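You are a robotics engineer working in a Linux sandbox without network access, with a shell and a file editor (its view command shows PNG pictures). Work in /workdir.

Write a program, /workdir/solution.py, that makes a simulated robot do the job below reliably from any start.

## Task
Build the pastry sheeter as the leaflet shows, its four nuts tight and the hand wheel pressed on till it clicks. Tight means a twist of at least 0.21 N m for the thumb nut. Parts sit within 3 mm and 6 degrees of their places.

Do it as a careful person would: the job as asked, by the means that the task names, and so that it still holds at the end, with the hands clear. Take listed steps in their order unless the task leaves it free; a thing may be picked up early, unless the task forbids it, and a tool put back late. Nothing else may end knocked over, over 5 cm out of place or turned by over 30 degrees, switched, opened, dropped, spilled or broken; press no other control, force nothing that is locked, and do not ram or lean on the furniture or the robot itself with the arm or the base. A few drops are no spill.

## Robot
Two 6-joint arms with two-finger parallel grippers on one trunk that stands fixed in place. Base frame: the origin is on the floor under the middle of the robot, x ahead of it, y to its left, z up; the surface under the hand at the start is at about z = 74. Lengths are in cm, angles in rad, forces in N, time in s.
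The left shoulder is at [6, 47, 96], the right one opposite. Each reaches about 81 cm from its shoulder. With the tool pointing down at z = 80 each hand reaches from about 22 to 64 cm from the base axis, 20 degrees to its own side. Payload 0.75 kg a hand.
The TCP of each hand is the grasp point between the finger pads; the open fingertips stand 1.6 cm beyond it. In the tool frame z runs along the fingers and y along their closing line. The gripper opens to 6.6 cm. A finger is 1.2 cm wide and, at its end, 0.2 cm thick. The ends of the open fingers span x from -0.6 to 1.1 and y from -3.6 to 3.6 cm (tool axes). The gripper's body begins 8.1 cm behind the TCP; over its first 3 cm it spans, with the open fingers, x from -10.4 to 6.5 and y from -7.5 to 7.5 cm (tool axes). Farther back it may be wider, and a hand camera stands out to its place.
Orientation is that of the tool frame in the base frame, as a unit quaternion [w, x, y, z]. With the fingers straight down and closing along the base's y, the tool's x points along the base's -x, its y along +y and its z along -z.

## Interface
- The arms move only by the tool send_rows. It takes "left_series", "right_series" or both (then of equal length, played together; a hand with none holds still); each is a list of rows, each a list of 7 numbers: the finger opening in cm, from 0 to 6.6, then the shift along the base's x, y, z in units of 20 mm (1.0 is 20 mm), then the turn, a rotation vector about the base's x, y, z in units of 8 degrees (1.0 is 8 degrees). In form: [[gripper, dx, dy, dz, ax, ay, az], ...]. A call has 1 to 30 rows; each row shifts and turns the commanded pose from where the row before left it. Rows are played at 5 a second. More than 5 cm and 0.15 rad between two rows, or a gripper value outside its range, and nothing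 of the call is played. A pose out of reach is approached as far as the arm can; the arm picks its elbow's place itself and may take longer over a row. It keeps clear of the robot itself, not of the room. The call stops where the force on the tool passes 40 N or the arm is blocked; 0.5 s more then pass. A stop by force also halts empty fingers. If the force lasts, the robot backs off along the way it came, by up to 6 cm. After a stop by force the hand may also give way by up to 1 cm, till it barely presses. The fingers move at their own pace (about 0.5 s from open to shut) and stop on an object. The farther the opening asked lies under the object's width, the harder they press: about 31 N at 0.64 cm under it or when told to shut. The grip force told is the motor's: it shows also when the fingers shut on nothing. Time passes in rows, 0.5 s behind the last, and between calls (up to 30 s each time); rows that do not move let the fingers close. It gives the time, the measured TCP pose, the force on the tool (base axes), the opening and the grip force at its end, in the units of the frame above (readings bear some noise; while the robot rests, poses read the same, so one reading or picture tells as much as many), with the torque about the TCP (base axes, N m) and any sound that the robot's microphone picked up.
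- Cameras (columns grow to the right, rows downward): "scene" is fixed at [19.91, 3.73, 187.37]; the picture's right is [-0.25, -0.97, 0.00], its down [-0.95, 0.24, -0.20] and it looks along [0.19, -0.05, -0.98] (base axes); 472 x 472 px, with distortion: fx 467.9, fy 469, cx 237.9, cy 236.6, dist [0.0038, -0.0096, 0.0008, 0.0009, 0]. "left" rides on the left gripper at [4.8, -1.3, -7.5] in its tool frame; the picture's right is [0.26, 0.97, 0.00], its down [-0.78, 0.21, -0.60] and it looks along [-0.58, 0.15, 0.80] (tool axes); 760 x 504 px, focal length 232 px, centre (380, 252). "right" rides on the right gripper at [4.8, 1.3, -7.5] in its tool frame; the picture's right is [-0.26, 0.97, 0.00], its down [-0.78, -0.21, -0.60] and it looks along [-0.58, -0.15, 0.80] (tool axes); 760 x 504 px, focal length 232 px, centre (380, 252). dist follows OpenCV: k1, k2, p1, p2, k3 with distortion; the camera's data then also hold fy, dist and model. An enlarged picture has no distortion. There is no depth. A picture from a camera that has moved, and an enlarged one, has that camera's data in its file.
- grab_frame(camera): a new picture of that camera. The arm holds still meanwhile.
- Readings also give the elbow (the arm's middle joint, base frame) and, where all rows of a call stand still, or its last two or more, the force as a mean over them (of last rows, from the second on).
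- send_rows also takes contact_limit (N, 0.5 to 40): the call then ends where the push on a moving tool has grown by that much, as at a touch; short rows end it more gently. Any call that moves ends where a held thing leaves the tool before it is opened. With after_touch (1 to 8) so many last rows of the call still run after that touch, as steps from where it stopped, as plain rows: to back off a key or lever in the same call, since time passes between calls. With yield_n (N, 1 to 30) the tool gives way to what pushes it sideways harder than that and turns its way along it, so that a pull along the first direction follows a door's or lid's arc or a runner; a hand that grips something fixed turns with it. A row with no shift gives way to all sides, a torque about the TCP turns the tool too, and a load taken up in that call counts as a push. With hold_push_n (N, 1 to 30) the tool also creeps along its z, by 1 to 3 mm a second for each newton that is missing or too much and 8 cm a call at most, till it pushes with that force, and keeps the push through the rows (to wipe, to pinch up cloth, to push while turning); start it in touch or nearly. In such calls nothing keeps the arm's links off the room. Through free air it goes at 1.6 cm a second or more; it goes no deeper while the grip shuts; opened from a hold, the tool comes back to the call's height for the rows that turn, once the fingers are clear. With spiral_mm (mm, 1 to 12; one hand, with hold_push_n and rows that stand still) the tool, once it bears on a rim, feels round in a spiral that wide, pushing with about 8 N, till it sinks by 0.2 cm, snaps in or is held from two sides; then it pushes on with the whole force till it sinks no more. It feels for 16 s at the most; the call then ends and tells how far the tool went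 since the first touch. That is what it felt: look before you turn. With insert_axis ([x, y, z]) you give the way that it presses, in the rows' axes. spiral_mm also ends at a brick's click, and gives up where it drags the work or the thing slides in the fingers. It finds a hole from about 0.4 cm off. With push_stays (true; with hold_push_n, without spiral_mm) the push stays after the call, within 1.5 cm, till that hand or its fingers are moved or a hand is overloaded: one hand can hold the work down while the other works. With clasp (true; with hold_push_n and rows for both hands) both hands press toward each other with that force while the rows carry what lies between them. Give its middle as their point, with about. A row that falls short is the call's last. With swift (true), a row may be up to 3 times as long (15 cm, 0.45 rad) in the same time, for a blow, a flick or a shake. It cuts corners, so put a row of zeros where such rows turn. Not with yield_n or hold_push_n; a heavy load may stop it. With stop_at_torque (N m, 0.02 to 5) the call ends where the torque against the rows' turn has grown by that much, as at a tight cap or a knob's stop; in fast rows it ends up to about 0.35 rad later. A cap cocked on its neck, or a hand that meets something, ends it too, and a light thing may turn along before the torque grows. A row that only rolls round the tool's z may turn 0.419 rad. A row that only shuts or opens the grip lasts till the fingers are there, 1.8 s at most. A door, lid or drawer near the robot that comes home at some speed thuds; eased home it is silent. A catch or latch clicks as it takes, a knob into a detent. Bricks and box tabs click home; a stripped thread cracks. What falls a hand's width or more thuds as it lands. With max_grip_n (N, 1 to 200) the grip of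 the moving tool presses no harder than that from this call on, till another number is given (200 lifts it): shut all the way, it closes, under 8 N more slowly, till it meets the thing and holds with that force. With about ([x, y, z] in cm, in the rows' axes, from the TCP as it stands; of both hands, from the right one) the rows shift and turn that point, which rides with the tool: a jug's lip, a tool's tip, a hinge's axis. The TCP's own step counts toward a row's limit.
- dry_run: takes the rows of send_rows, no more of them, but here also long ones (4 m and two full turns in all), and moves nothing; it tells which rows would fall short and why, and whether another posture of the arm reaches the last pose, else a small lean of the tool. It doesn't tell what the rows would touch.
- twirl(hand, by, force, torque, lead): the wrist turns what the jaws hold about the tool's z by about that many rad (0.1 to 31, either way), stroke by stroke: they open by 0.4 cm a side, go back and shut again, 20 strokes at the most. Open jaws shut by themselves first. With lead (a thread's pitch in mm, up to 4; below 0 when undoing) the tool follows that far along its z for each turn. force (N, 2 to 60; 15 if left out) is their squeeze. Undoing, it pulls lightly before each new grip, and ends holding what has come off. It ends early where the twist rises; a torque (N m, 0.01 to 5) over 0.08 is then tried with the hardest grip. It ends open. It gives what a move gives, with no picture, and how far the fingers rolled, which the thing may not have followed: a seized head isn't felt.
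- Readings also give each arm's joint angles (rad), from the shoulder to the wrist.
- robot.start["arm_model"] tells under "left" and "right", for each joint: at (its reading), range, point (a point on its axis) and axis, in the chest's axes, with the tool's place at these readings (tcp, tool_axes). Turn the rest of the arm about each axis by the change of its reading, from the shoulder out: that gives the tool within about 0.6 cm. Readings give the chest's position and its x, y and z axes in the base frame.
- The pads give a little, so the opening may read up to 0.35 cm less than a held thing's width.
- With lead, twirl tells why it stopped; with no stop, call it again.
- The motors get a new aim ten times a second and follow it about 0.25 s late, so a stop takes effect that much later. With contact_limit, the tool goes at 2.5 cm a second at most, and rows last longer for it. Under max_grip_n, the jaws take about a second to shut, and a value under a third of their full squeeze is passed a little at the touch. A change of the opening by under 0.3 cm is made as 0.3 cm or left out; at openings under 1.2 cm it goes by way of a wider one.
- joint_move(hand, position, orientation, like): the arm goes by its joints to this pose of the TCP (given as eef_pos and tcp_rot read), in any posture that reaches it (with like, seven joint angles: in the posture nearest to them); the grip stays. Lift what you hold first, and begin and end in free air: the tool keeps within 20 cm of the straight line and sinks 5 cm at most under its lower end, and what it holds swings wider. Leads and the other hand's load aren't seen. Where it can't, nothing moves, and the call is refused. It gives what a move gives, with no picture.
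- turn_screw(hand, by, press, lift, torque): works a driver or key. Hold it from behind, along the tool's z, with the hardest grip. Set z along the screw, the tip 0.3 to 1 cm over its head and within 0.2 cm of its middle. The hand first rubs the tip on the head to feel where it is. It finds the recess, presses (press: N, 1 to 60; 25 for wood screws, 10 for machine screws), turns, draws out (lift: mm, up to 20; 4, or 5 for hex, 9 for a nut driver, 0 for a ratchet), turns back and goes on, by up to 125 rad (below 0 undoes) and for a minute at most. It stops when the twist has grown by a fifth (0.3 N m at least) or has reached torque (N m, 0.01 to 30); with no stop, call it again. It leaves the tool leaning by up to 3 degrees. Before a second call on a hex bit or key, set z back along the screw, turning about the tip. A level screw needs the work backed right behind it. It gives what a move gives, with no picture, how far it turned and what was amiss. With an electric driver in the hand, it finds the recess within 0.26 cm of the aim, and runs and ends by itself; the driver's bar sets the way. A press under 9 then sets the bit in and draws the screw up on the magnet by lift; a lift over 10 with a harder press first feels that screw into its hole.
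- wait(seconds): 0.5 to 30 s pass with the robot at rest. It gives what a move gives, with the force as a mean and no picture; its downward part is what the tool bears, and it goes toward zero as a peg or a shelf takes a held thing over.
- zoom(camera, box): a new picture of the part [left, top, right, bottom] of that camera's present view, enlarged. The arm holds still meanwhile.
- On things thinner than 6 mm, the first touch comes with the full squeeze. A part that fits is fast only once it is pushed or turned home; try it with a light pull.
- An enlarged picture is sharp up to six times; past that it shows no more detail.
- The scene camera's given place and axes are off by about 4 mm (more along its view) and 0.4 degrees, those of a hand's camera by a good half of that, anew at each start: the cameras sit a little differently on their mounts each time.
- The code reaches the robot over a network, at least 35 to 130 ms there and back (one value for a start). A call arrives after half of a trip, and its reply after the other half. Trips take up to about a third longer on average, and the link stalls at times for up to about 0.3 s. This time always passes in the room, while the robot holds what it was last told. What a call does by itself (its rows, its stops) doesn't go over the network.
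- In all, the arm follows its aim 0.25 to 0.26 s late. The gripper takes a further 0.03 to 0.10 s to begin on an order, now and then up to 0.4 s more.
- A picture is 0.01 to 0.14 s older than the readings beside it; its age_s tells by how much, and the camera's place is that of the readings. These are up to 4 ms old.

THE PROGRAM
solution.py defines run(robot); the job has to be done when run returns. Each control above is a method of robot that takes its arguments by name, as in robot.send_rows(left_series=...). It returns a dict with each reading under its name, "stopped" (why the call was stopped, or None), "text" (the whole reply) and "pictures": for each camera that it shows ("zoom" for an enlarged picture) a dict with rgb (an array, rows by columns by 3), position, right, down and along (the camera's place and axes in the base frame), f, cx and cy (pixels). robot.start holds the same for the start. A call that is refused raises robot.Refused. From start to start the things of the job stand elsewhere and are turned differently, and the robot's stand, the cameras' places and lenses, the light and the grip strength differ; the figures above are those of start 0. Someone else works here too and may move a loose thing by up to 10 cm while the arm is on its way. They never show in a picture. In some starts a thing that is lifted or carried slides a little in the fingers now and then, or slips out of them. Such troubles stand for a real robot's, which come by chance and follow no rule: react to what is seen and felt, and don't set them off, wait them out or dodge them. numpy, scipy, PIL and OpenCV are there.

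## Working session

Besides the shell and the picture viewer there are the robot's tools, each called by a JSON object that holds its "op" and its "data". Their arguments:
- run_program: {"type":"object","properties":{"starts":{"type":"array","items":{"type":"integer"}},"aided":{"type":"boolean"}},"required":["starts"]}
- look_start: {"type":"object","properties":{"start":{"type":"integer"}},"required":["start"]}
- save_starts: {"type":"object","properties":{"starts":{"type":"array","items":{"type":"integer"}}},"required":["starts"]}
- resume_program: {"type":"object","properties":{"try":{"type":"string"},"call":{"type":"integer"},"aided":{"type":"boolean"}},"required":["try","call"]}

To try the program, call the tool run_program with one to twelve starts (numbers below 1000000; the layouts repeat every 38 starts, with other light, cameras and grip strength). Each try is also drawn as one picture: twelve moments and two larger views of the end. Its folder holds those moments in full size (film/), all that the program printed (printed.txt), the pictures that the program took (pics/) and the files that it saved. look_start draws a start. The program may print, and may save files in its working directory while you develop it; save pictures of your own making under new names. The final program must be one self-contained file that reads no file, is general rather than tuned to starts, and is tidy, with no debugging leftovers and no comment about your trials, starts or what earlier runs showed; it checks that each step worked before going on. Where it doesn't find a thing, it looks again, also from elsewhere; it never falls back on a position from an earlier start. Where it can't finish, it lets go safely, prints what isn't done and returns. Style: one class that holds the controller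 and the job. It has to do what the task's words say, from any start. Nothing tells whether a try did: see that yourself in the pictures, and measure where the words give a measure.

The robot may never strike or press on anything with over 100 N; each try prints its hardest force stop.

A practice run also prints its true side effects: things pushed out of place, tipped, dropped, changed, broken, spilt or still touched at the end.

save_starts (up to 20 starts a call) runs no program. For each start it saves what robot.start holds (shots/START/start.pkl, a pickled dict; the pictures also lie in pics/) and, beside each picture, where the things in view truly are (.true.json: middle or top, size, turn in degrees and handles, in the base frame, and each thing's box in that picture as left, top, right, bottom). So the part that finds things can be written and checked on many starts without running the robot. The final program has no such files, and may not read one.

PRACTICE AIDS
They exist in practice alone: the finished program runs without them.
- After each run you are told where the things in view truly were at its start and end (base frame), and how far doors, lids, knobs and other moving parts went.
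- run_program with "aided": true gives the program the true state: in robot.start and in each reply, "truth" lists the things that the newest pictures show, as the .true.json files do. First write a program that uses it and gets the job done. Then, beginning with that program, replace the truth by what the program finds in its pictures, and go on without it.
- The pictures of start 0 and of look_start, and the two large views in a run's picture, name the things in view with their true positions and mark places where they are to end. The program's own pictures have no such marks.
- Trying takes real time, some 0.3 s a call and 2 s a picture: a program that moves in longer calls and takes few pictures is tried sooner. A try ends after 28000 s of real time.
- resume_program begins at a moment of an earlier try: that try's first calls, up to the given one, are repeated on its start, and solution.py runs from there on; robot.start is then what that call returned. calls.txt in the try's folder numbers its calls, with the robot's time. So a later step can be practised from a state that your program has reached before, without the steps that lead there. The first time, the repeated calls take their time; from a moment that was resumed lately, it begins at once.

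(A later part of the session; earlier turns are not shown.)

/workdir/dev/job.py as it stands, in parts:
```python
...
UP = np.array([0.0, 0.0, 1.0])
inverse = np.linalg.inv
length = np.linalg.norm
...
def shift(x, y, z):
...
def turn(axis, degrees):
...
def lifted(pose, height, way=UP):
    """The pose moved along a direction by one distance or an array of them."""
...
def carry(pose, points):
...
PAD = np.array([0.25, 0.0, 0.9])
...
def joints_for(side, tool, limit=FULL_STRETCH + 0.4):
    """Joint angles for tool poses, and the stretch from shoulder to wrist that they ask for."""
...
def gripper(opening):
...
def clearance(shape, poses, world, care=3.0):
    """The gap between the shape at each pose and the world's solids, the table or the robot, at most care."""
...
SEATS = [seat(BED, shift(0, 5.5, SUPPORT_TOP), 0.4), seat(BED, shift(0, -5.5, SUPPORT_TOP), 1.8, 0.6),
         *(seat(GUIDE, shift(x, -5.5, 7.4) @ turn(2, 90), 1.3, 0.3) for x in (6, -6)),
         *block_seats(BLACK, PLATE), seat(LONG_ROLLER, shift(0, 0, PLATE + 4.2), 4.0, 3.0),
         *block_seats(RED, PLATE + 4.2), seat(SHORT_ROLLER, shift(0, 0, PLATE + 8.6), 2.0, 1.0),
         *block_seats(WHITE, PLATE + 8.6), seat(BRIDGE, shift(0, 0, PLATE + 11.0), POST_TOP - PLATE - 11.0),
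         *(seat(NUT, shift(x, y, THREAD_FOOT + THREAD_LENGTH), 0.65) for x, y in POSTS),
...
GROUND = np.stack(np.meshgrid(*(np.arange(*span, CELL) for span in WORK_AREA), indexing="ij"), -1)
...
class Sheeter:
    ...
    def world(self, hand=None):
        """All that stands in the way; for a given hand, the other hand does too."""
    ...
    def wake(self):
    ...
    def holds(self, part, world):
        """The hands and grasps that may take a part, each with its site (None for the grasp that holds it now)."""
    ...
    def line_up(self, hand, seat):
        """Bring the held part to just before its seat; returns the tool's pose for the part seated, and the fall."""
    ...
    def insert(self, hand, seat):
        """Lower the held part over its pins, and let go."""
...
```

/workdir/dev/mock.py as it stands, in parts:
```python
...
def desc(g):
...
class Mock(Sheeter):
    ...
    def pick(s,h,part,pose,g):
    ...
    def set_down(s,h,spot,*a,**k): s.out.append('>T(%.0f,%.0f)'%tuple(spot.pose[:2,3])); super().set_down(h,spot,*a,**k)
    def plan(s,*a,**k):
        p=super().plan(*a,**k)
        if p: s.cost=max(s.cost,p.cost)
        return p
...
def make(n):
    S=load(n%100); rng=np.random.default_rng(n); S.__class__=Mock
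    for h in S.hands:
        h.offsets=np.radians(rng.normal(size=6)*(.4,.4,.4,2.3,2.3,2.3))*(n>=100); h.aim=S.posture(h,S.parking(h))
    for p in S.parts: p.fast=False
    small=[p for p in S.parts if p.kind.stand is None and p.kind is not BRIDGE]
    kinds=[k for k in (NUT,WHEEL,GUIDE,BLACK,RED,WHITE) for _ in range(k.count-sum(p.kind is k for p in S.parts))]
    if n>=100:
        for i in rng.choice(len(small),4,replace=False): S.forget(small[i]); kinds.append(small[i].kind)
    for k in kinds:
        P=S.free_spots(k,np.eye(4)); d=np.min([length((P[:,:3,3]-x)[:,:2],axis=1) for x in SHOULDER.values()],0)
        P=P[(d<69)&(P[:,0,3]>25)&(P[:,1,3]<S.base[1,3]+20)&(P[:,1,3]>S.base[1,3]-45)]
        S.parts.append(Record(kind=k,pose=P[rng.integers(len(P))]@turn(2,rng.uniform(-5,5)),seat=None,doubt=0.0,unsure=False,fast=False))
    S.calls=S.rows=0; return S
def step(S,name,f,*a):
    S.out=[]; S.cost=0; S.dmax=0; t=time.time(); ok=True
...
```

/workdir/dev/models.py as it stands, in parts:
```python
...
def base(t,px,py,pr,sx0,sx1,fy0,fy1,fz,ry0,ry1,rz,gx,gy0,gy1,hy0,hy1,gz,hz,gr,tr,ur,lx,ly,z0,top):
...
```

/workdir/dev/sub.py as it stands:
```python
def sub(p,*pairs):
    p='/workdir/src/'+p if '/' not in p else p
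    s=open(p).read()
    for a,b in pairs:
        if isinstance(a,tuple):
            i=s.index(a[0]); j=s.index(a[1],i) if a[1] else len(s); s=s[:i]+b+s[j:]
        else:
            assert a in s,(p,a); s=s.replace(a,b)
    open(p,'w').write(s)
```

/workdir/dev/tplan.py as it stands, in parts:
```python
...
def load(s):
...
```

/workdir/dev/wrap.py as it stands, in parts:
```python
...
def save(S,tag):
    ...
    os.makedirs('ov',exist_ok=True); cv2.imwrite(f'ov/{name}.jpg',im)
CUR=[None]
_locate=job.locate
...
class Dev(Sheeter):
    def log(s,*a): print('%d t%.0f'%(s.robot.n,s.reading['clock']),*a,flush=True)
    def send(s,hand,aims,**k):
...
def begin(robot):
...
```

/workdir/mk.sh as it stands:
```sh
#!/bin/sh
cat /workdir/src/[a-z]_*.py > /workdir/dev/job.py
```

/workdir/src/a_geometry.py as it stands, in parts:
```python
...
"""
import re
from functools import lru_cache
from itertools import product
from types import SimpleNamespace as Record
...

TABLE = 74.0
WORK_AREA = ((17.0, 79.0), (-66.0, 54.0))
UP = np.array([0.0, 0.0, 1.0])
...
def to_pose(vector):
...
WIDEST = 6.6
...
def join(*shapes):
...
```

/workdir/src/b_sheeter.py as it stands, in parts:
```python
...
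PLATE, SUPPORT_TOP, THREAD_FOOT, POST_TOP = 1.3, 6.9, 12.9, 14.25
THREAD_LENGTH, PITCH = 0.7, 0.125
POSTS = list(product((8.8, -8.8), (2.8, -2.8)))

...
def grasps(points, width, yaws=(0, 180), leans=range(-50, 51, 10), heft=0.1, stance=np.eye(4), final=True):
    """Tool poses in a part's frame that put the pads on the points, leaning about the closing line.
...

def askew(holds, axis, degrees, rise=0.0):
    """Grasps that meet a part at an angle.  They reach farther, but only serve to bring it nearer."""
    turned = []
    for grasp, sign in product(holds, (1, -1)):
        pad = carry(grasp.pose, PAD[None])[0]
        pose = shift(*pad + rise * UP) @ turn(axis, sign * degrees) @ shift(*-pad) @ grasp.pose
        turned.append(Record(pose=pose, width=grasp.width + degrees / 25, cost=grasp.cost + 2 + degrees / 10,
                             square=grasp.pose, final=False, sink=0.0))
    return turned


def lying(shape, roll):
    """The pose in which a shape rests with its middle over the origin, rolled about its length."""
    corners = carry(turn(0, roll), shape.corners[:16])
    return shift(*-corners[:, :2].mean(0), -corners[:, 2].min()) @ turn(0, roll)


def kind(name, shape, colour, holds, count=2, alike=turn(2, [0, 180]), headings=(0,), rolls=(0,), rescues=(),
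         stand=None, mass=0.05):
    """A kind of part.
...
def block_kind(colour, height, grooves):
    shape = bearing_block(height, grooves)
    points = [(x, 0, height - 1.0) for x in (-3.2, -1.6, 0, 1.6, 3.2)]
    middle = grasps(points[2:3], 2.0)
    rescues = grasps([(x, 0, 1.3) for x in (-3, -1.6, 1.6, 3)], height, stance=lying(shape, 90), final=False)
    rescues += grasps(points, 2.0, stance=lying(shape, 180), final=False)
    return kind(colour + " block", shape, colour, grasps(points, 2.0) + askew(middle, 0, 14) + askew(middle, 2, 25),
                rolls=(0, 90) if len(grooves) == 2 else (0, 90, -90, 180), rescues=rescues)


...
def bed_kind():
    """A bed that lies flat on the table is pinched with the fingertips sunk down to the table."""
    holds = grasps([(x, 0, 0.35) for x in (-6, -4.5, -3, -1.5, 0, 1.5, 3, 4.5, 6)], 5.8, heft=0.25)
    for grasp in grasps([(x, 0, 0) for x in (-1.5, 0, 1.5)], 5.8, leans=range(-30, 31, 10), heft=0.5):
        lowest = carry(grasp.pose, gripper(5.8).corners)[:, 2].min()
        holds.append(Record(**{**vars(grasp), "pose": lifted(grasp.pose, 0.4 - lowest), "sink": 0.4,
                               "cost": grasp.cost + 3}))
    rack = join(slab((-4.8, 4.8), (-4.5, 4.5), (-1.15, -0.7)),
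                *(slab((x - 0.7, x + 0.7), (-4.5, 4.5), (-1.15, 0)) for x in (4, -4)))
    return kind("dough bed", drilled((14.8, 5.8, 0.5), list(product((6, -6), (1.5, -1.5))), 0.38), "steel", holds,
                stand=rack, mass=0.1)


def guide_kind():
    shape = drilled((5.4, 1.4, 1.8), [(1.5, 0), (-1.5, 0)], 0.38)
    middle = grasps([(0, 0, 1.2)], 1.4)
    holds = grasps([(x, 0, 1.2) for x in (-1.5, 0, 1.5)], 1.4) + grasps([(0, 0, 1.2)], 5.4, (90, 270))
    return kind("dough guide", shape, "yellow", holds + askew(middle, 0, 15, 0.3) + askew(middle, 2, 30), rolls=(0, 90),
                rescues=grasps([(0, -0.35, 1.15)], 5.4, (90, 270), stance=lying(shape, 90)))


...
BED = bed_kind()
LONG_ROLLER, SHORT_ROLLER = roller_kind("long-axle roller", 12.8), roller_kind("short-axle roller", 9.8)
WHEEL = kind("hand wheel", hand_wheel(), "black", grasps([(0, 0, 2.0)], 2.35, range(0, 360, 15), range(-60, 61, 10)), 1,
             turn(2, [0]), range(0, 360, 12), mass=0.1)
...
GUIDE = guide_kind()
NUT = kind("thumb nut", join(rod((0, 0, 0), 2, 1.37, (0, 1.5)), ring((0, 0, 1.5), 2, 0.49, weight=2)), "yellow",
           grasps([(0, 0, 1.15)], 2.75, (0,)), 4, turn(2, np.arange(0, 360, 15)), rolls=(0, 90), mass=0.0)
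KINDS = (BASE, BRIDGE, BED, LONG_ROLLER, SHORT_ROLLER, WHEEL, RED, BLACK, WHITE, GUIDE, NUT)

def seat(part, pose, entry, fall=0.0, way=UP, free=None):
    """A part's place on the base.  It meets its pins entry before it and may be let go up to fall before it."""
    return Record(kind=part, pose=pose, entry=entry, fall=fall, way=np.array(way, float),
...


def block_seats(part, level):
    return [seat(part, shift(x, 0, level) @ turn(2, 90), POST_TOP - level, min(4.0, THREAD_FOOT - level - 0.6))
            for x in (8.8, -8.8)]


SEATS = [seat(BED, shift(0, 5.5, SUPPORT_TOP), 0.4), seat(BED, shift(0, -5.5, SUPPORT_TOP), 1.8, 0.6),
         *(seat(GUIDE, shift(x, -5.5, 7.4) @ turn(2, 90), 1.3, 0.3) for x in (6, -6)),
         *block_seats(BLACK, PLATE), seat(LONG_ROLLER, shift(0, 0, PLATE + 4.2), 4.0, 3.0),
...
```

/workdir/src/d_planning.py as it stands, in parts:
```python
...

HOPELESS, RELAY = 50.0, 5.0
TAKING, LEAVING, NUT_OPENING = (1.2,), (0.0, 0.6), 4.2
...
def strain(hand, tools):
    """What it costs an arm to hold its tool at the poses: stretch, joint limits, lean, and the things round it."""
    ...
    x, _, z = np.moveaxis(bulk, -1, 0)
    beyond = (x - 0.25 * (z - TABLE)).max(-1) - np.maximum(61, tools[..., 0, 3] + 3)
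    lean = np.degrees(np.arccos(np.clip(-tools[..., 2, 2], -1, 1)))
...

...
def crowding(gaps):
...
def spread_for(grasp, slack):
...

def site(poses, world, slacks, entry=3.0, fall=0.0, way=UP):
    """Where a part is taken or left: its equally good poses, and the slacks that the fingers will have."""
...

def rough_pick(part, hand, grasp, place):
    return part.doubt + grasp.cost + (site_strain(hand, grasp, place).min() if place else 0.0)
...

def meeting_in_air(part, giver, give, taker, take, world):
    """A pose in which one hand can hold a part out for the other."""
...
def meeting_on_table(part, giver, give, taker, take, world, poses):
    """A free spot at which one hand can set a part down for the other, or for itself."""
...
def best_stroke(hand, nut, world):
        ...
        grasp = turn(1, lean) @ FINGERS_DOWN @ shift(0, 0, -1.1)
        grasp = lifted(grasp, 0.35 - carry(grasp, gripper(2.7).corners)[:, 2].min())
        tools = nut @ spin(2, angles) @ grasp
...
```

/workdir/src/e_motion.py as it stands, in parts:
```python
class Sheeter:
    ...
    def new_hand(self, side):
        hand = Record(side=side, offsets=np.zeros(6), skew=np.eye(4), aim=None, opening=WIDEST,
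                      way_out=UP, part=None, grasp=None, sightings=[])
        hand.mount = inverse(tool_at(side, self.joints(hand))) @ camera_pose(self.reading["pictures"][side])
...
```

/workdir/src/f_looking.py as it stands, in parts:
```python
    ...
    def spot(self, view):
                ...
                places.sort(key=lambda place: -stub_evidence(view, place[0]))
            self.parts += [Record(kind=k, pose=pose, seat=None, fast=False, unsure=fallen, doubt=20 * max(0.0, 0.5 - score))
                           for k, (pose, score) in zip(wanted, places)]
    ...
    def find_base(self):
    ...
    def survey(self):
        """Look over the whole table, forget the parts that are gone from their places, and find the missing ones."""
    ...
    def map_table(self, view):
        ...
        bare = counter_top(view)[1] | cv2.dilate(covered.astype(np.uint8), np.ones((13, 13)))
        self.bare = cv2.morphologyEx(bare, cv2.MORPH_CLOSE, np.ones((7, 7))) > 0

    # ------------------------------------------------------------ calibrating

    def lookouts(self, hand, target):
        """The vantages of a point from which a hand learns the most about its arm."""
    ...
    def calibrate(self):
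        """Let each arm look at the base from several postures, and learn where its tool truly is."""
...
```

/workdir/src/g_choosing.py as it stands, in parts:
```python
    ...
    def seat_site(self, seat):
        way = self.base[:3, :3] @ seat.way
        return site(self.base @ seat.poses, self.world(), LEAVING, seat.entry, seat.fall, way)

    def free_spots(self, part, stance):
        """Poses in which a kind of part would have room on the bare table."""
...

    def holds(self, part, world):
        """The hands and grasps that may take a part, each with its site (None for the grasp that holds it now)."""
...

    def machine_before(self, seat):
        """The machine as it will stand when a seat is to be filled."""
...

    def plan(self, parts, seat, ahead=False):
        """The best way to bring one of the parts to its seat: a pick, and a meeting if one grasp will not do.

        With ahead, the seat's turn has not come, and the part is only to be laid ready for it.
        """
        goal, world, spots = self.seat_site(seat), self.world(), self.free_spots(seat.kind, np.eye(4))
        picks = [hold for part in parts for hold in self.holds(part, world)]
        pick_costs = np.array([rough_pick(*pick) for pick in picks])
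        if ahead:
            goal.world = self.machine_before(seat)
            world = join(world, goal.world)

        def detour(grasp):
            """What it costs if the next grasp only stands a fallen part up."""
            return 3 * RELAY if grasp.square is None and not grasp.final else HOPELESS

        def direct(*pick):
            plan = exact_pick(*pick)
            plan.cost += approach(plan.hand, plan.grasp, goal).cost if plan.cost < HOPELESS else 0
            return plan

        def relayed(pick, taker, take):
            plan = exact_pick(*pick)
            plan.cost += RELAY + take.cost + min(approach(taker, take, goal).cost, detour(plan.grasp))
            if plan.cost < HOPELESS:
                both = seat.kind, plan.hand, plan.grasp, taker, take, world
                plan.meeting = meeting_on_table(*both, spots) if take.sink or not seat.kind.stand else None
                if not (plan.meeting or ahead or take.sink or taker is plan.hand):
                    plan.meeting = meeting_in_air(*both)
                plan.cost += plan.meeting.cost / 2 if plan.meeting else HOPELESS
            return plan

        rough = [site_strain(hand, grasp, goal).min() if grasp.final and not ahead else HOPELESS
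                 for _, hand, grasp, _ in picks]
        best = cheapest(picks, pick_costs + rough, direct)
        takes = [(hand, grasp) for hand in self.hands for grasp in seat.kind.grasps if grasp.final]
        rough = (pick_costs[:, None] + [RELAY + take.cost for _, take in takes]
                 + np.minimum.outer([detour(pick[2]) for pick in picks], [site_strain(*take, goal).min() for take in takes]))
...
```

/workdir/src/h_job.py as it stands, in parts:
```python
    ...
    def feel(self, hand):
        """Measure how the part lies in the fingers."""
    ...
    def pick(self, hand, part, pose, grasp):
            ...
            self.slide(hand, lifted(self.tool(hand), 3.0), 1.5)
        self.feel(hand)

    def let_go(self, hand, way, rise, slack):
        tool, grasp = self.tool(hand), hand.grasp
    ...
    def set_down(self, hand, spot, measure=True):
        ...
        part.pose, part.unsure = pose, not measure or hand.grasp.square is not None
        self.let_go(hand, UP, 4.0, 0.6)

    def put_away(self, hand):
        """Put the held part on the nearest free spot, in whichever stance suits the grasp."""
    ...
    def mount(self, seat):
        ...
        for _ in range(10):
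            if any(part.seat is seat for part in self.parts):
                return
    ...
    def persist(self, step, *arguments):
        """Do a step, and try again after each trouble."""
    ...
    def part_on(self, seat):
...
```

```bash
cd /workdir; cat > /tmp/e.py <<'EOF'
import sys; sys.path.insert(0,'/workdir/dev')
from sub import sub
sub('b_sheeter.py',(('def askew(','def lying'),'''def askew(holds, tilts, yaws):
    """Grasps that meet a part at an angle.  They reach farther, but only serve to bring it nearer."""
    turned = []
    for grasp, tilt, yaw in product(holds, tilts, yaws):
        pad, degrees = carry(grasp.pose, PAD[None])[0], np.hypot(tilt, yaw)
        pose = shift(*pad) @ turn(0, tilt) @ turn(2, yaw) @ shift(*-pad) @ grasp.pose
        width = round(grasp.width + degrees / 25, 1)
        lowest = carry(pose, gripper(width + 1.2).corners[-64:])[:, 2].min()
        if degrees:
            turned.append(Record(pose=lifted(pose, max(0.25 - lowest, 0)), width=width, square=grasp.pose, final=False,
                                 cost=grasp.cost + 2 + (tilt / 10) ** 2 + (yaw / 18) ** 2, sink=0.0))
    return turned


'''),
('grasps(points, 2.0) + askew(middle, 0, 14) + askew(middle, 2, 25),','grasps(points, 2.0) + askew(middle, *SKEWS),'),
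('holds + askew(middle, 0, 15, 0.3) + askew(middle, 2, 30)','holds + askew(middle, *SKEWS)'),
('POSTS = list','SKEWS = (0, -13, 13, -24, 24), (0, -27, 27)\nPOSTS = list'),
('range(0, 360, 15), range(-60, 61, 10))','range(0, 360, 30), range(-60, 61, 10))'),
(('def seat(part','def block_seats'),'''def seat(part, pose, entry, fall=0.0, way=UP, free=None, tilts=(0,)):
    """A part's place on the base.

    It meets its pins entry before it and may be let go up to fall before it.  Where the arm does not reach otherwise,
    it may be set on the pins at one of the tilts, and then rights itself.
    """
    turns = part.alike if free is None else free
    slants = shift(0, 0, 0.15) @ turn(0, tilts) @ shift(0, 0, -0.15)
    return Record(kind=part, pose=pose, entry=entry, fall=fall, way=np.array(way, float),
                  poses=(pose @ slants[:, None] @ turns).reshape(-1, 4, 4), tilts=np.repeat(np.abs(tilts), len(turns)))


'''),
('''SEATS = [seat(BED, shift(0, 5.5, SUPPORT_TOP), 0.4), seat(BED, shift(0, -5.5, SUPPORT_TOP), 1.8, 0.6),
         *(seat(GUIDE, shift(x, -5.5, 7.4) @ turn(2, 90), 1.3, 0.3) for x in (6, -6)),''',
'''SEATS = [seat(BED, shift(0, 5.5, SUPPORT_TOP), 0.4, tilts=(0, -5, 5)),
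         seat(BED, shift(0, -5.5, SUPPORT_TOP), 1.8, 0.6, tilts=(0, -5, 5, -10, 10)),
         *(seat(GUIDE, shift(x, -5.5, 7.4) @ turn(2, 90), 1.3, 0.3, tilts=range(-16, 17, 4)) for x in (6, -6)),'''))
sub('d_planning.py',(('def site(','def rough_pick'),'''def site(poses, world, slacks, entry=3.0, fall=0.0, way=UP, tilts=0.0):
    """Where a part is taken or left: its poses there, their tilts, and the slacks that the fingers will have."""
    return Record(poses=poses, world=world, slacks=slacks, entry=entry, fall=fall, way=way, known={},
                  tilts=tilts + np.zeros(len(poses)))


def site_strain(hand, grasp, place):
    tools = place.poses @ grasp.pose
    return np.maximum(strain(hand, tools), strain(hand, lifted(tools, place.entry + 1, place.way))) + place.tilts / 2


def approach(hand, grasp, place):
    """The best way for a hand with a grasp to work at a site: the part's pose, and how early to let go."""
    key = hand.side, grasp.pose.tobytes()
    if key not in place.known:
        best, costs = Record(cost=HOPELESS, pose=None, fall=0.0), site_strain(hand, grasp, place)
        for k in np.argsort(costs)[:8]:
            if costs[k] >= best.cost:
                break
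            low, high = np.maximum((0, place.fall), 0.045 * place.tilts[k])
            falls = np.linspace(low, high, int((high - low) / 0.3) + 1)
            tools = lifted(place.poses[k] @ grasp.pose, np.r_[falls, high + 1.5, high + 3.5], place.way)
            gaps = np.min([clearance(gripper(spread_for(grasp, slack)), tools, place.world, 1.3)
                           for slack in place.slacks], 0) - np.r_[0 * falls, 0.15, 0.3]
            totals = costs[k] + crowding(np.minimum.accumulate(gaps[::-1])[::-1][:-2]) + 1.5 * falls
            if totals.min() < best.cost:
                best = Record(cost=totals.min(), pose=place.poses[k], fall=falls[totals.argmin()])
        place.known[key] = best
    return place.known[key]


'''))
sub('g_choosing.py',('seat.entry, seat.fall, way)','seat.entry, seat.fall, way, seat.tilts)'))
sub('/workdir/dev/mock.py',('    def plan(s,','''    def line_up(s,h,seat):
        t,f=super().line_up(h,seat); z=(t@inverse(h.grasp.pose))[:3,2]@(s.base@seat.pose)[:3,2]
        if z<.999 and seat.kind in (BED,GUIDE) if seat.kind is BED or seat.kind is GUIDE else 0: s.out.append('tilt%.0f'%np.degrees(np.arccos(z)))
        return t,f
    def plan(s,'''))
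sub('/workdir/dev/mock.py',('z<.999 and seat.kind in (BED,GUIDE) if seat.kind is BED or seat.kind is GUIDE else 0','z<.999 and (seat.kind is BED or seat.kind is GUIDE)'))
EOF
python3 /tmp/e.py; ./mk.sh; cd dev; export OMP_NUM_THREADS=1 OPENBLAS_NUM_THREADS=1; time python3 -c "import job"; timeout 570 python3 mock.py 0 4 7 8 16 17 10 11 18
```

```text
0 ok 29s: 3dogu c20 r+0.0/+24~ >T(27,-0) l+0.0/-10
4 BAD 32s: 1dobe c0 FAIL no dough bed is within reach | 5blbl c24 r+0.0/+40 d59.3
7 ok 37s: 1dobe c20 l+0.0/-30 tilt10 | 2dogu c23 r+0.0/+0 >T(28,-5) l+1.5/+10 tilt16 | 3dogu c26 r+0.0/-20 >T(36,-2) l-1.5/+40 tilt16
8 ok 25s: 5blbl c26 r+0.0/+28~ >T(25,4) l+0.0/+0
16 BAD 29s: 3dogu c0 FAIL no dough guide is within reach
17 ok 37s: 3dogu c18 r+0.0/-0 >T(27,-8) l+0.0/+40* tilt8
10 ok 35s: 3dogu c45 r+0.0/+40~ >T(36,8) l+0.0/-10
11 ok 24s: 3dogu c22 r+0.0/+32~ >T(33,-4) l+0.0/+10
18 ok 23s: ahead c26 l+0.0/+38~ >T(43,19)
real	0m0.580s
user	0m0.546s
sys	0m0.024s
```

```bash
cd /workdir/dev; cat > diag3.py <<'EOF'
from mock import *
n=int(sys.argv[1]); S=make(n); at=np.array(eval(sys.argv[2])); p=min(S.parts,key=lambda p:length(p.pose[:2,3]-at)); W=S.world(); R=[]
for part,h,g,pl in S.holds(p,W):
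    c=site_strain(h,g,pl); k=c.argmin(); t=pl.poses[k]@g.pose
    if c[k]<110: R.append((c[k]+g.cost,h.side[0],desc(g),joints_for(h.side,t)[1],clearance(gripper(spread_for(g,1.2)),lifted(t,np.array([0,1.5,3.5])),W,1.3).round(1),c[k]))
for r in sorted(R,key=lambda r:r[0]-8*min(r[4].min(),.3))[:10]: print('%.0f %s %s d%.1f %s st%.0f'%r)
EOF
python3 diag3.py 4 61,9; python3 diag3.py 16 63,6; python3 diag3.py 10 72,-27
```

```text
112 l +0.0/+20 d69.8 [0.4 1.3 1.3] st109
112 l +0.0/-20 d69.8 [0.4 1.3 1.3] st109
112 r +0.0/+20 d73.0 [0.4 1.3 1.3] st109
112 r +0.0/-20 d73.0 [0.4 1.3 1.3] st109
112 r +0.0/-20 d72.6 [0.4 1.1 1.3] st109
112 r +0.0/+20 d72.6 [0.4 1.1 1.3] st109
112 l +0.0/-20 d70.1 [0.4 1.1 1.3] st109
112 l +0.0/+20 d70.1 [0.4 1.1 1.3] st109
112 l +0.0/-10 d68.3 [0.4 1.3 1.3] st109
112 l +0.0/+10 d68.3 [0.4 1.3 1.3] st109
7 l +0.0/+40* d57.2 [-0.4 -0.4  0.5] st7
7 l +0.0/+40* d57.2 [-0.4 -0.4  0.5] st7
103 r +0.0/+10* d77.0 [0.4 0.6 1.3] st103
103 r +0.0/+10* d77.0 [0.4 0.6 1.3] st103
107 r +0.0/+0* d77.6 [0.5 0.6 1.3] st107
107 r +0.0/-0* d77.6 [0.5 0.6 1.3] st107
108 r +0.0/-10 d73.8 [0.4 0.6 1.3] st108
108 r +0.0/+10 d73.8 [0.4 0.6 1.3] st108
108 l +0.0/-10 d70.3 [0.4 0.6 1.3] st108
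108 l +0.0/+10 d70.3 [0.4 0.6 1.3] st108
10 r +0.0/+40~ d56.8 [0.1 0.7 1.3] st6
10 r +0.0/+40~ d56.8 [0.1 0.7 1.3] st6
11 r +0.0/+38~ d56.4 [0.2 0.7 1.3] st5
11 r -0.0/+38~ d56.4 [0.2 0.7 1.3] st5
11 r +0.0/+38~ d56.8 [0.2 0.7 1.3] st5
11 r +0.0/+38~ d56.8 [0.2 0.7 1.3] st5
11 r +0.0/+42~ d57.5 [0.2 0.6 1.3] st7
11 r +0.0/+42~ d57.5 [0.2 0.6 1.3] st7
11 r -0.0/+40~ d56.4 [0.2 0.6 1.3] st7
11 r +0.0/+40~ d56.4 [0.2 0.6 1.3] st7
```

```bash
cd /workdir; cat > /tmp/e.py <<'EOF'
import sys; sys.path.insert(0,'/workdir/dev')
from sub import sub
sub('b_sheeter.py',(('def askew(','def lying'),'''def fingertip_level(tool, opening):
    return carry(tool, gripper(opening).corners[-64:])[:, 2].min()


def askew(holds, tilts=range(-24, 25, 8), yaws=range(-28, 29, 14)):
    """Grasps that meet a part at an angle.  They reach farther, but only serve to bring it nearer."""
    turned = []
    for grasp, tilt, yaw in product(holds, tilts, yaws):
        pad, degrees = carry(grasp.pose, PAD[None])[0], np.hypot(tilt, yaw)
        slant = to_pose(np.r_[np.radians(tilt) * np.cross(grasp.pose[:3, 1], UP), pad])
        pose, width = slant @ turn(2, yaw) @ shift(*-pad) @ grasp.pose, round(grasp.width + degrees / 25, 1)
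        rise = min(fingertip_level(grasp.pose, width), 0.3) - fingertip_level(pose, width + 1.2)
        if degrees:
            turned.append(Record(pose=lifted(pose, max(rise, 0)), width=width, square=grasp.pose, final=False,
                                 cost=grasp.cost + 2 + (tilt / 10) ** 2 + (yaw / 18) ** 2, sink=0.0))
    return turned


'''),
('SKEWS = (0, -13, 13, -24, 24), (0, -27, 27)\n','FINE_LEANS = range(-50, 51, 5)\n'),
('    middle = grasps(points[2:3], 2.0)\n','    holds = grasps(points, 2.0, leans=FINE_LEANS) + askew(grasps(points[1:4:2], 2.0))\n'),
('grasps(points, 2.0) + askew(middle, *SKEWS),','holds,'),
(('    middle = grasps([(0, 0, 1.2)], 1.4)','                rescues=grasps([(0, -0.35'),'''    ends = grasps([(0, 0, 1.2)], 5.4, (90, 270), FINE_LEANS)
    holds = grasps([(x, 0, 1.2) for x in (-2, -1, 0, 1, 2)], 1.4, leans=FINE_LEANS) + ends
    holds += askew(grasps([(0, 0, 1.2)], 1.4, leans=FINE_LEANS)) + askew(ends, (-7, 0, 7), range(-16, 17, 8))
    return kind("dough guide", shape, "yellow", holds, rolls=(0, 90),
'''),
('''        lowest = carry(grasp.pose, gripper(5.8).corners)[:, 2].min()
        holds.append(Record(**{**vars(grasp), "pose": lifted(grasp.pose, 0.4 - lowest), "sink": 0.4,
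                               "cost": grasp.cost + 3}))
''','''        pose = lifted(grasp.pose, 0.4 - fingertip_level(grasp.pose, 5.8))
        holds.append(Record(**{**vars(grasp), "pose": pose, "sink": 0.4, "cost": grasp.cost + 3}))
'''),
('''4.5, 6)], 5.8, heft=0.25)
''','''4.5, 6)], 5.8, heft=0.25)
    holds += askew(holds, (0,), (-12, 12))
'''),
('grasps([(0, 0, 1.15)], 2.75, (0,))','grasps([(0, 0, 1.15)], 2.75, (0,), FINE_LEANS)'))
sub('d_planning.py',
(('def site_strain','def approach'),'''def site_strain(hand, grasp_poses, place):
    tools = place.poses @ grasp_poses[..., None, :, :]
    return np.maximum(strain(hand, tools), strain(hand, lifted(tools, place.entry + 1, place.way))) + place.tilts / 2


'''),
('site_strain(hand, grasp, place)\n        for k','site_strain(hand, grasp.pose, place)\n        for k'),
(('def rough_pick','def meeting_in_air'),'''def ranked(options, rough, exact):
    """The outcomes of the options from the cheapest up.  An exact cost is never under the rough one."""
    waiting = []
    for k in [*np.argsort(rough)[:np.sum(np.less(rough, HOPELESS))], None]:
        while waiting and waiting[0][0] < (HOPELESS if k is None else rough[k]):
            yield heapq.heappop(waiting)[2]
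        if k is not None:
            outcome = exact(*options[k])
            heapq.heappush(waiting, (outcome.cost, k, outcome))


def cheapest(options, rough, exact, patience=np.inf):
    """The best outcome that turns up before so many workable options have been tried; None if all are hopeless."""
    best, lowest = None, HOPELESS
    for k in np.argsort(rough):
        if rough[k] >= lowest or patience <= 0:
            break
        outcome = exact(*options[k])
        if outcome.cost < lowest:
            best, lowest = outcome, outcome.cost
        patience -= outcome.cost < HOPELESS
    return best


def ways(hand, holds, places, part=None):
    """The ways in which a hand can work at all the sites with one grasp, from the best on."""
    extra = np.array([grasp.cost for grasp in holds]) + (part.doubt if part else 0.0)
    poses = np.reshape([grasp.pose for grasp in holds], (-1, 4, 4))

    def exact(grasp, cost):
        for place in places:
            cost += approach(hand, grasp, place).cost if cost < HOPELESS else 0
        return Record(cost=cost, part=part, hand=hand, grasp=grasp, meeting=None,
                      pose=approach(hand, grasp, places[0]).pose if places else None)

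    return ranked(list(zip(holds, extra)), extra + sum(site_strain(hand, poses, place).min(1) for place in places), exact)


'''),
('0.35 - carry(grasp, gripper(2.7).corners)[:, 2].min()','0.35 - fingertip_level(grasp, 2.7)'))
sub('a_geometry.py',('import re\n','import heapq\nimport re\n'),('import product','import islice, product'))
sub('g_choosing.py',(('    def holds(self','    def machine_before'),'''    def picks(self, part, world, count, goal=None):
        """For each hand, the best few ways to take a part, or to go on holding it; with a goal, to mount it too."""
        holder = self.holder(part)
        holds = [holder.grasp] if holder else part.kind.grasps + part.kind.rescues * (part.kind.name in self.fallen)
        places = [] if holder else [site(part.pose @ part.kind.alike, world, TAKING)]
        if goal:
            holds, places = [grasp for grasp in holds if grasp.final], places + [goal]
        return [way for hand in ([holder] if holder else self.hands)
                for way in islice(ways(hand, holds, places, part), count)]

'''),
(('    def plan(self',None),'''    def plan(self, parts, seat, ahead=False):
        """The best way to bring one of the parts to its seat: a pick, and a meeting if one grasp will not do.

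        With ahead, the seat's turn has not come, and the part is only to be laid ready for it.
        """
        goal, world, spots = self.seat_site(seat), self.world(), self.free_spots(seat.kind, np.eye(4))
        if ahead:
            goal.world = self.machine_before(seat)
            world = join(world, goal.world)
        best = least(way for part in parts * (not ahead) for way in self.picks(part, world, 1, goal))
        limit = best.cost - 1 if best else HOPELESS
        if limit < RELAY:
            return best

        def onward(pick, take):
            """What the next grasp costs at the seat; one that only stands a fallen part up need not get there."""
            return RELAY + (min(take.cost, 3 * RELAY) if pick.grasp.square is None and not pick.grasp.final else take.cost)

        def relayed(pick, take):
            both = seat.kind, pick.hand, pick.grasp, take.hand, take.grasp, world
            meeting = meeting_on_table(*both, spots) if take.grasp.sink or not seat.kind.stand else None
            if not (meeting or ahead or take.grasp.sink or take.hand is pick.hand):
                meeting = meeting_in_air(*both)
            cost = pick.cost + onward(pick, take) + (meeting.cost / 2 if meeting else HOPELESS)
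            return Record(**{**vars(pick), "meeting": meeting, "cost": cost})

        count = 60 if seat.kind.stand else 8
        holds = [grasp for grasp in seat.kind.grasps if grasp.final]
        pairs = [(pick, take) for pick, take in product(
            [pick for part in parts for pick in self.picks(part, world, count)],
            [take for hand in self.hands for take in islice(ways(hand, holds, [goal]), count)])
            if pick.cost + onward(pick, take) < limit]
        return least((best, cheapest(pairs, [pick.cost + onward(pick, take) for pick, take in pairs], relayed, 6)))

    def pick_cost(self, part, world):
        return min((way.cost for way in self.picks(part, world, 1)), default=HOPELESS)
'''))
sub('d_planning.py',('def ranked(','''def least(outcomes):
    return min(filter(None, outcomes), key=lambda outcome: outcome.cost, default=None)


def ranked('''))
EOF
python3 /tmp/e.py; ./mk.sh; cd dev; export OMP_NUM_THREADS=1 OPENBLAS_NUM_THREADS=1; time python3 -c "import job"; timeout 570 python3 mock.py 0-19
```

```text
0 ok 20s: 
1 BAD 38s: 0dobe c0 FAIL no dough bed is within reach 10s | 16thnu c0 FAIL no thumb nut is within reach
2 BAD 32s: 0dobe c0 FAIL no dough bed is within reach 10s
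3 BAD 22s: 3dogu c0 FAIL no dough guide is within reach | 16thnu c0 FAIL no thumb nut is within reach
4 BAD 21s: 1dobe c0 FAIL no dough bed is within reach | 5blbl c24 r+0.0/-40 d59.3
5 BAD 30s: 0dobe c0 FAIL no dough bed is within reach 11s | 1dobe c0 FAIL no dough bed is within reach
6 BAD 19s: 16thnu c0 FAIL no thumb nut is within reach
7 BAD 26s: 1dobe c20 l+0.0/-30 tilt10 | 2dogu c20 r+0.0/-0 >T(28,-4) l-2.0/-15 tilt12 | 3dogu c22 r-2.0/-15 tilt16 d59.1 | 17hawh c0 FAIL no hand wheel is within reach
8 ok 17s: 5blbl c20 r-1.6/+24~ >T(27,1) l+0.0/+0
9 BAD 59s: 4blbl c19 r+0.0/-35 d58.9 | 6loro c20 l+1.5/+10 >Ar-1.5/+20 8s | 9shro c12 l-1.5/+20 >Ar-1.5/+10 34s | 17hawh c0 FAIL no hand wheel is within reach
10 ok 24s: 3dogu c20 r-2.0/+50
11 ok 25s: 3dogu c21 r+0.0/+34~ >T(33,-4) l+0.0/-10
12 ok 33s: ahead c23 r+0.0/+25 >T(52,-47) d59.0
13 BAD 31s: ahead c20 r+0.0/+25 >T(27,3) | 0dobe c0 FAIL no dough bed is within reach 11s
14 ok 19s: 
15 ok 21s: 
16 BAD 22s: 3dogu c0 FAIL no dough guide is within reach
17 BAD 29s: 3dogu c18 r+0.0/+0 >T(27,-8) l+0.0/+45* tilt4 | 17hawh c0 FAIL no hand wheel is within reach
18 ok 26s: 3dogu c24 r+2.0/-45 tilt4
19 ok 28s: 
real	0m1.043s
user	0m0.986s
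sys	0m0.056s
```

```bash
cd /workdir/dev; cat > /tmp/t.py <<'EOF'
import sys; sys.path.insert(0,'/workdir/dev')
from mock import *
S=make(6); p=min(S.parts,key=lambda p:length(p.pose[:2,3]-(58,0))); seat=SEATS[16]
print(S.pick_cost(p,S.machine_before(seat)),S.pick_cost(p,S.world()))
print([(w.hand.side,desc(w.grasp),round(w.cost)) for w in S.picks(p,S.world(),8)])
print([(w.hand.side,desc(w.grasp),round(w.cost)) for w in S.picks(p,join(S.world(),S.machine_before(seat)),8)])
EOF
python3 /tmp/t.py
```

```text
50.0 10.250567786181474
[('left', '+0.0/+45', 10), ('left', '+0.0/+40', 11), ('left', '+0.0/-40', 12), ('left', '+0.0/-35', 15)]
[]
```

```bash
cd /workdir; cat > /tmp/e.py <<'EOF'
import sys; sys.path.insert(0,'/workdir/dev')
from sub import sub
sub('g_choosing.py',('''        if ahead:
            goal.world = self.machine_before(seat)
            world = join(world, goal.world)
''','''        goal.world = self.machine_before(seat) if ahead else world
        later = join(world, goal.world) if ahead else world
'''),('take.hand, take.grasp, world','take.hand, take.grasp, later'),('count = 60 if seat.kind.stand else 8','count = None if seat.kind.stand else 20'))
EOF
python3 /tmp/e.py; ./mk.sh; cd dev; export OMP_NUM_THREADS=1 OPENBLAS_NUM_THREADS=1;  timeout 570 python3 mock.py 1-7 13 16 17; cat > diag3.py <<'EOF'
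from mock import *
n=int(sys.argv[1]); S=make(n); at=np.array(eval(sys.argv[2])); p=min(S.parts,key=lambda p:length(p.pose[:2,3]-at)); W=S.world(); R=[]; pl=site(p.pose@p.kind.alike,W,TAKING)
print(p.kind.name,p.pose[:2,3].round(1),np.degrees(np.arctan2(*p.pose[1::-1,0])).round())
for h in S.hands:
  C=site_strain(h,np.array([g.pose for g in p.kind.grasps]),pl)
  for g,c in zip(p.kind.grasps,C):
    k=c.argmin(); t=pl.poses[k]@g.pose
    if c[k]<60: R.append((c[k]+g.cost,h.side[0],desc(g),joints_for(h.side,t)[1],clearance(gripper(spread_for(g,1.2)),lifted(t,np.array([0,1.5,3.5])),W,1.3).round(1),c[k]))
for r in sorted(R,key=lambda r:r[0]-20*min(r[4].min(),.3))[:6]: print('%.0f %s %s d%.1f %s st%.0f'%r)
EOF
python3 diag3.py 4 61,9; python3 diag3.py 16 63,6
```

```text
1 ok 58s: 0dobe c19 l+6.0/-20 >Ar+0.0/-30 26s
2 ok 54s: 0dobe c19 l+6.0/-20 >Ar+0.0/-30 32s
3 ok 21s: ahead c20 l+0.0/+41*~ >T(55,43) l+0.0/+30 >T(41,44)
4 BAD 23s: 1dobe c0 FAIL no dough bed is within reach | 5blbl c24 r+0.0/-40 d59.3
5 ok 66s: 0dobe c18 l+6.0/-20 >Ar+0.0/-30 30s | 1dobe c19 l-6.0/+20 >Ar+0.0/-30 22s
6 ok 20s: ahead c19 l+0.0/+45 >T(49,44)
7 BAD 27s: 1dobe c20 l+0.0/-30 tilt10 | 2dogu c20 r+0.0/+0 >T(28,-4) l-2.0/-15 tilt12 | 3dogu c22 r-2.0/-15 tilt16 d59.1 | 17hawh c0 FAIL no hand wheel is within reach
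13 ok 57s: 0dobe c19 l-6.0/+20 >Ar+0.0/-30 36s
16 ok 39s: ahead c22 l-0.0/+39*~ >T(47,49) | 3dogu c19 r-2.0/+15 >T(39,-39) r+0.0/+0* >T(38,-5) l+0.0/+15* 17s
17 BAD 31s: 3dogu c18 r+0.0/+0 >T(27,-8) l+0.0/+45* tilt4 | 17hawh c0 FAIL no hand wheel is within reach
dough bed [60.8  9.2] -99.0
29 l -6.0/+40~ d58.3 [0.1 0.4 1.3] st17
29 l +6.0/+40~ d58.3 [0.1 0.4 1.3] st17
29 l -6.0/+40~ d58.2 [0.1 0.4 1.3] st18
29 l +6.0/+40~ d58.2 [0.1 0.4 1.3] st18
33 l -6.0/+50~ d57.6 [0.  0.4 1.3] st22
33 l +6.0/+50~ d57.6 [0.  0.4 1.3] st22
dough guide [62.9  5.8] -127.0
10 l -0.0/+39*~ d57.7 [0.3 0.3 0.9] st7
10 l +0.0/+39*~ d57.7 [0.3 0.3 0.9] st7
14 l +0.0/+42*~ d57.8 [0.3 0.3 1.3] st11
14 l -0.0/+42*~ d57.8 [0.3 0.3 1.3] st11
16 l +0.0/+34*~ d59.0 [0.3 0.3 1.2] st13
16 l -0.0/+34*~ d59.0 [0.3 0.3 1.2] st13
```

```bash
cd /workdir; cat > /tmp/e.py <<'EOF'
import sys; sys.path.insert(0,'/workdir/dev')
from sub import sub
sub('b_sheeter.py',('range(0, 360, 30), range(-60, 61, 10))','range(0, 360, 30), range(-40, 41, 10))'),('(0,), (-12, 12))','(0,), (-10, 10))'))
sub('d_planning.py',('np.maximum(61, tools[..., 0, 3] + 3)','np.maximum(hand.far_edge, tools[..., 0, 3] + 3)'))
sub('e_motion.py',('opening=WIDEST,\n','opening=WIDEST, far_edge=FAR_EDGE,\n'))
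sub('a_geometry.py',('TABLE = 74.0\n','TABLE, FAR_EDGE = 74.0, 61.0\n'))
sub('f_looking.py',('''np.ones((7, 7))) > 0
''','''np.ones((7, 7))) > 0
        behind = np.abs(GROUND[0, :, 1] - self.base[1, 3]) < 25
        for hand in self.hands:
            hand.far_edge = max(FAR_EDGE, np.percentile((GROUND[..., 0] * self.bare).max(0)[behind], 10) - 2)
'''))
sub('/workdir/dev/tplan.py',('''    return S
def load0''','''    behind=np.abs(GROUND[0,:,1]-S.base[1,3])<25
    for h in S.hands: h.far_edge=max(FAR_EDGE,np.percentile((GROUND[...,0]*S.bare).max(0)[behind],10)-2)
    return S
def load0'''))
EOF
python3 /tmp/e.py; ./mk.sh; cd dev; export OMP_NUM_THREADS=1 OPENBLAS_NUM_THREADS=1; python3 -c "
from mock import *
print([(n,round(float(load(n).hands[0].far_edge))) for n in range(20)])"; timeout 570 python3 mock.py 4 7 17 16
```

```text
[(0, 61), (1, 67), (2, 61), (3, 61), (4, 65), (5, 63), (6, 61), (7, 66), (8, 61), (9, 64), (10, 63), (11, 66), (12, 61), (13, 61), (14, 61), (15, 61), (16, 66), (17, 61), (18, 62), (19, 61)]
4 ok 22s: 1dobe c48 l-6.0/+40~ >Ar+0.0/-20
7 ok 27s: 2dogu c20 r+0.0/+0 >T(28,-4) l-2.0/-15 tilt12 | 3dogu c22 r-2.0/-15 tilt16 d59.1
17 BAD 33s: 3dogu c18 r+0.0/+0 >T(27,-8) l+0.0/+45* tilt4 | 17hawh c11 r+0.0/+10 >T(36,-8) r+0.0/+10 >T(36,-8) r+0.0/+10 >T(36,-8) r+0.0/+10 FAIL the hand wheel does not get to its place
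16 ok 39s: ahead c22 l-0.0/+39*~ >T(51,46) | 3dogu c19 r-2.0/+15 >T(39,-39) r+0.0/+0* >T(38,-5) l+0.0/+15* 18s
```

```bash
cd /workdir; cat > /tmp/e.py <<'EOF'
import sys; sys.path.insert(0,'/workdir/dev')
from sub import sub
sub('d_planning.py',('HOPELESS, RELAY = 50.0, 5.0','HOPELESS, RELAY = 65.0, 5.0'))
sub('g_choosing.py',('''            return RELAY + (min(take.cost, 3 * RELAY) if pick.grasp.square is None and not pick.grasp.final else take.cost)
''','''            rescue = pick.grasp.square is None and not pick.grasp.final
            return RELAY + (min(take.cost, 3 * RELAY) if rescue else take.cost)
'''),('limit = best.cost - 1 if best else HOPELESS','limit = best.cost - 1 - 2 * RELAY * best.part.relays if best else HOPELESS'),
('''        return least((best, cheapest(pairs, [pick.cost + onward(pick, take) for pick, take in pairs], relayed, 6)))
''','''        other = cheapest(pairs, [pick.cost + onward(pick, take) for pick, take in pairs], relayed, 6)
        return other if other and other.cost < limit + 1 else best
'''))
sub('f_looking.py',('seat=None, fast=False, unsure=fallen, doubt=20 * max(0.0, 0.5 - score))','seat=None, fast=False, relays=0, unsure=fallen,\n                                  doubt=20 * max(0.0, 0.5 - score))'))
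sub('h_job.py',('''        self.let_go(hand, UP, 4.0, 0.6)

    def put_away''','''        part.relays += 1
        self.let_go(hand, UP, 4.0, 0.6)

    def put_away'''),('''        self.feel(hand)
        self.pick(meeting.taker''','''        self.feel(hand)
        hand.part.relays += 1
        self.pick(meeting.taker'''),
('if any(part.seat is seat for part in self.parts):','if self.part_on(seat):'))
s=open('/workdir/src/h_job.py').read()+'''
    def get_ready(self):
        self.wake()
        self.find_base()
        self.calibrate()
        self.survey()

    def assemble(self):
        for seat in SEATS:
            self.persist(self.complete, seat)
        for hand in self.hands:
            self.persist(self.park, hand)
'''
open('/workdir/src/h_job.py','w').write(s)
sub('/workdir/dev/mock.py',('p.fast=False','p.fast=False; p.relays=0'),('fast=False))','fast=False,relays=0))'))
sub('/workdir/dev/wrap.py',("print('%d t%.0f'%(s.robot.n,s.reading['clock'])","print('%d m%.0f'%(s.robot.n,(time.time()-T0)/60)"),('CUR=[None]','CUR=[None]; T0=time.time()'))
EOF
python3 /tmp/e.py; ./mk.sh; cat > dev/main_flow.py <<'EOF'
import os; os.environ['OMP_NUM_THREADS']=os.environ['OPENBLAS_NUM_THREADS']='1'
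import sys; sys.path.insert(0,'/workdir/dev')
from wrap import *
def run(robot):
    s,resumed=begin(robot)
    try:
        if not resumed:
            s.get_ready(); save(s,'surveyed')
        if not any(p.seat for p in s.parts): s.persist(s.fetch_ahead)
        s.assemble()
        save(s,'end'); s.log('DONE cpu %.0f'%time.process_time())
    except Exception: traceback.print_exc(file=sys.stdout); s.log('FAILED cpu %.0f'%time.process_time())
EOF
cp dev/main_flow.py solution.py; cd dev; export OMP_NUM_THREADS=1 OPENBLAS_NUM_THREADS=1; timeout 570 python3 mock.py 17 16
```

```text
17 ok 26s: 3dogu c18 r+0.0/+0 >T(27,-8) l+0.0/+45* tilt4
16 ok 27s: ahead c22 l-0.0/+39*~ >T(51,46) | 3dogu c19 r-2.0/+15 >T(39,-39) r+0.0/+45*
```

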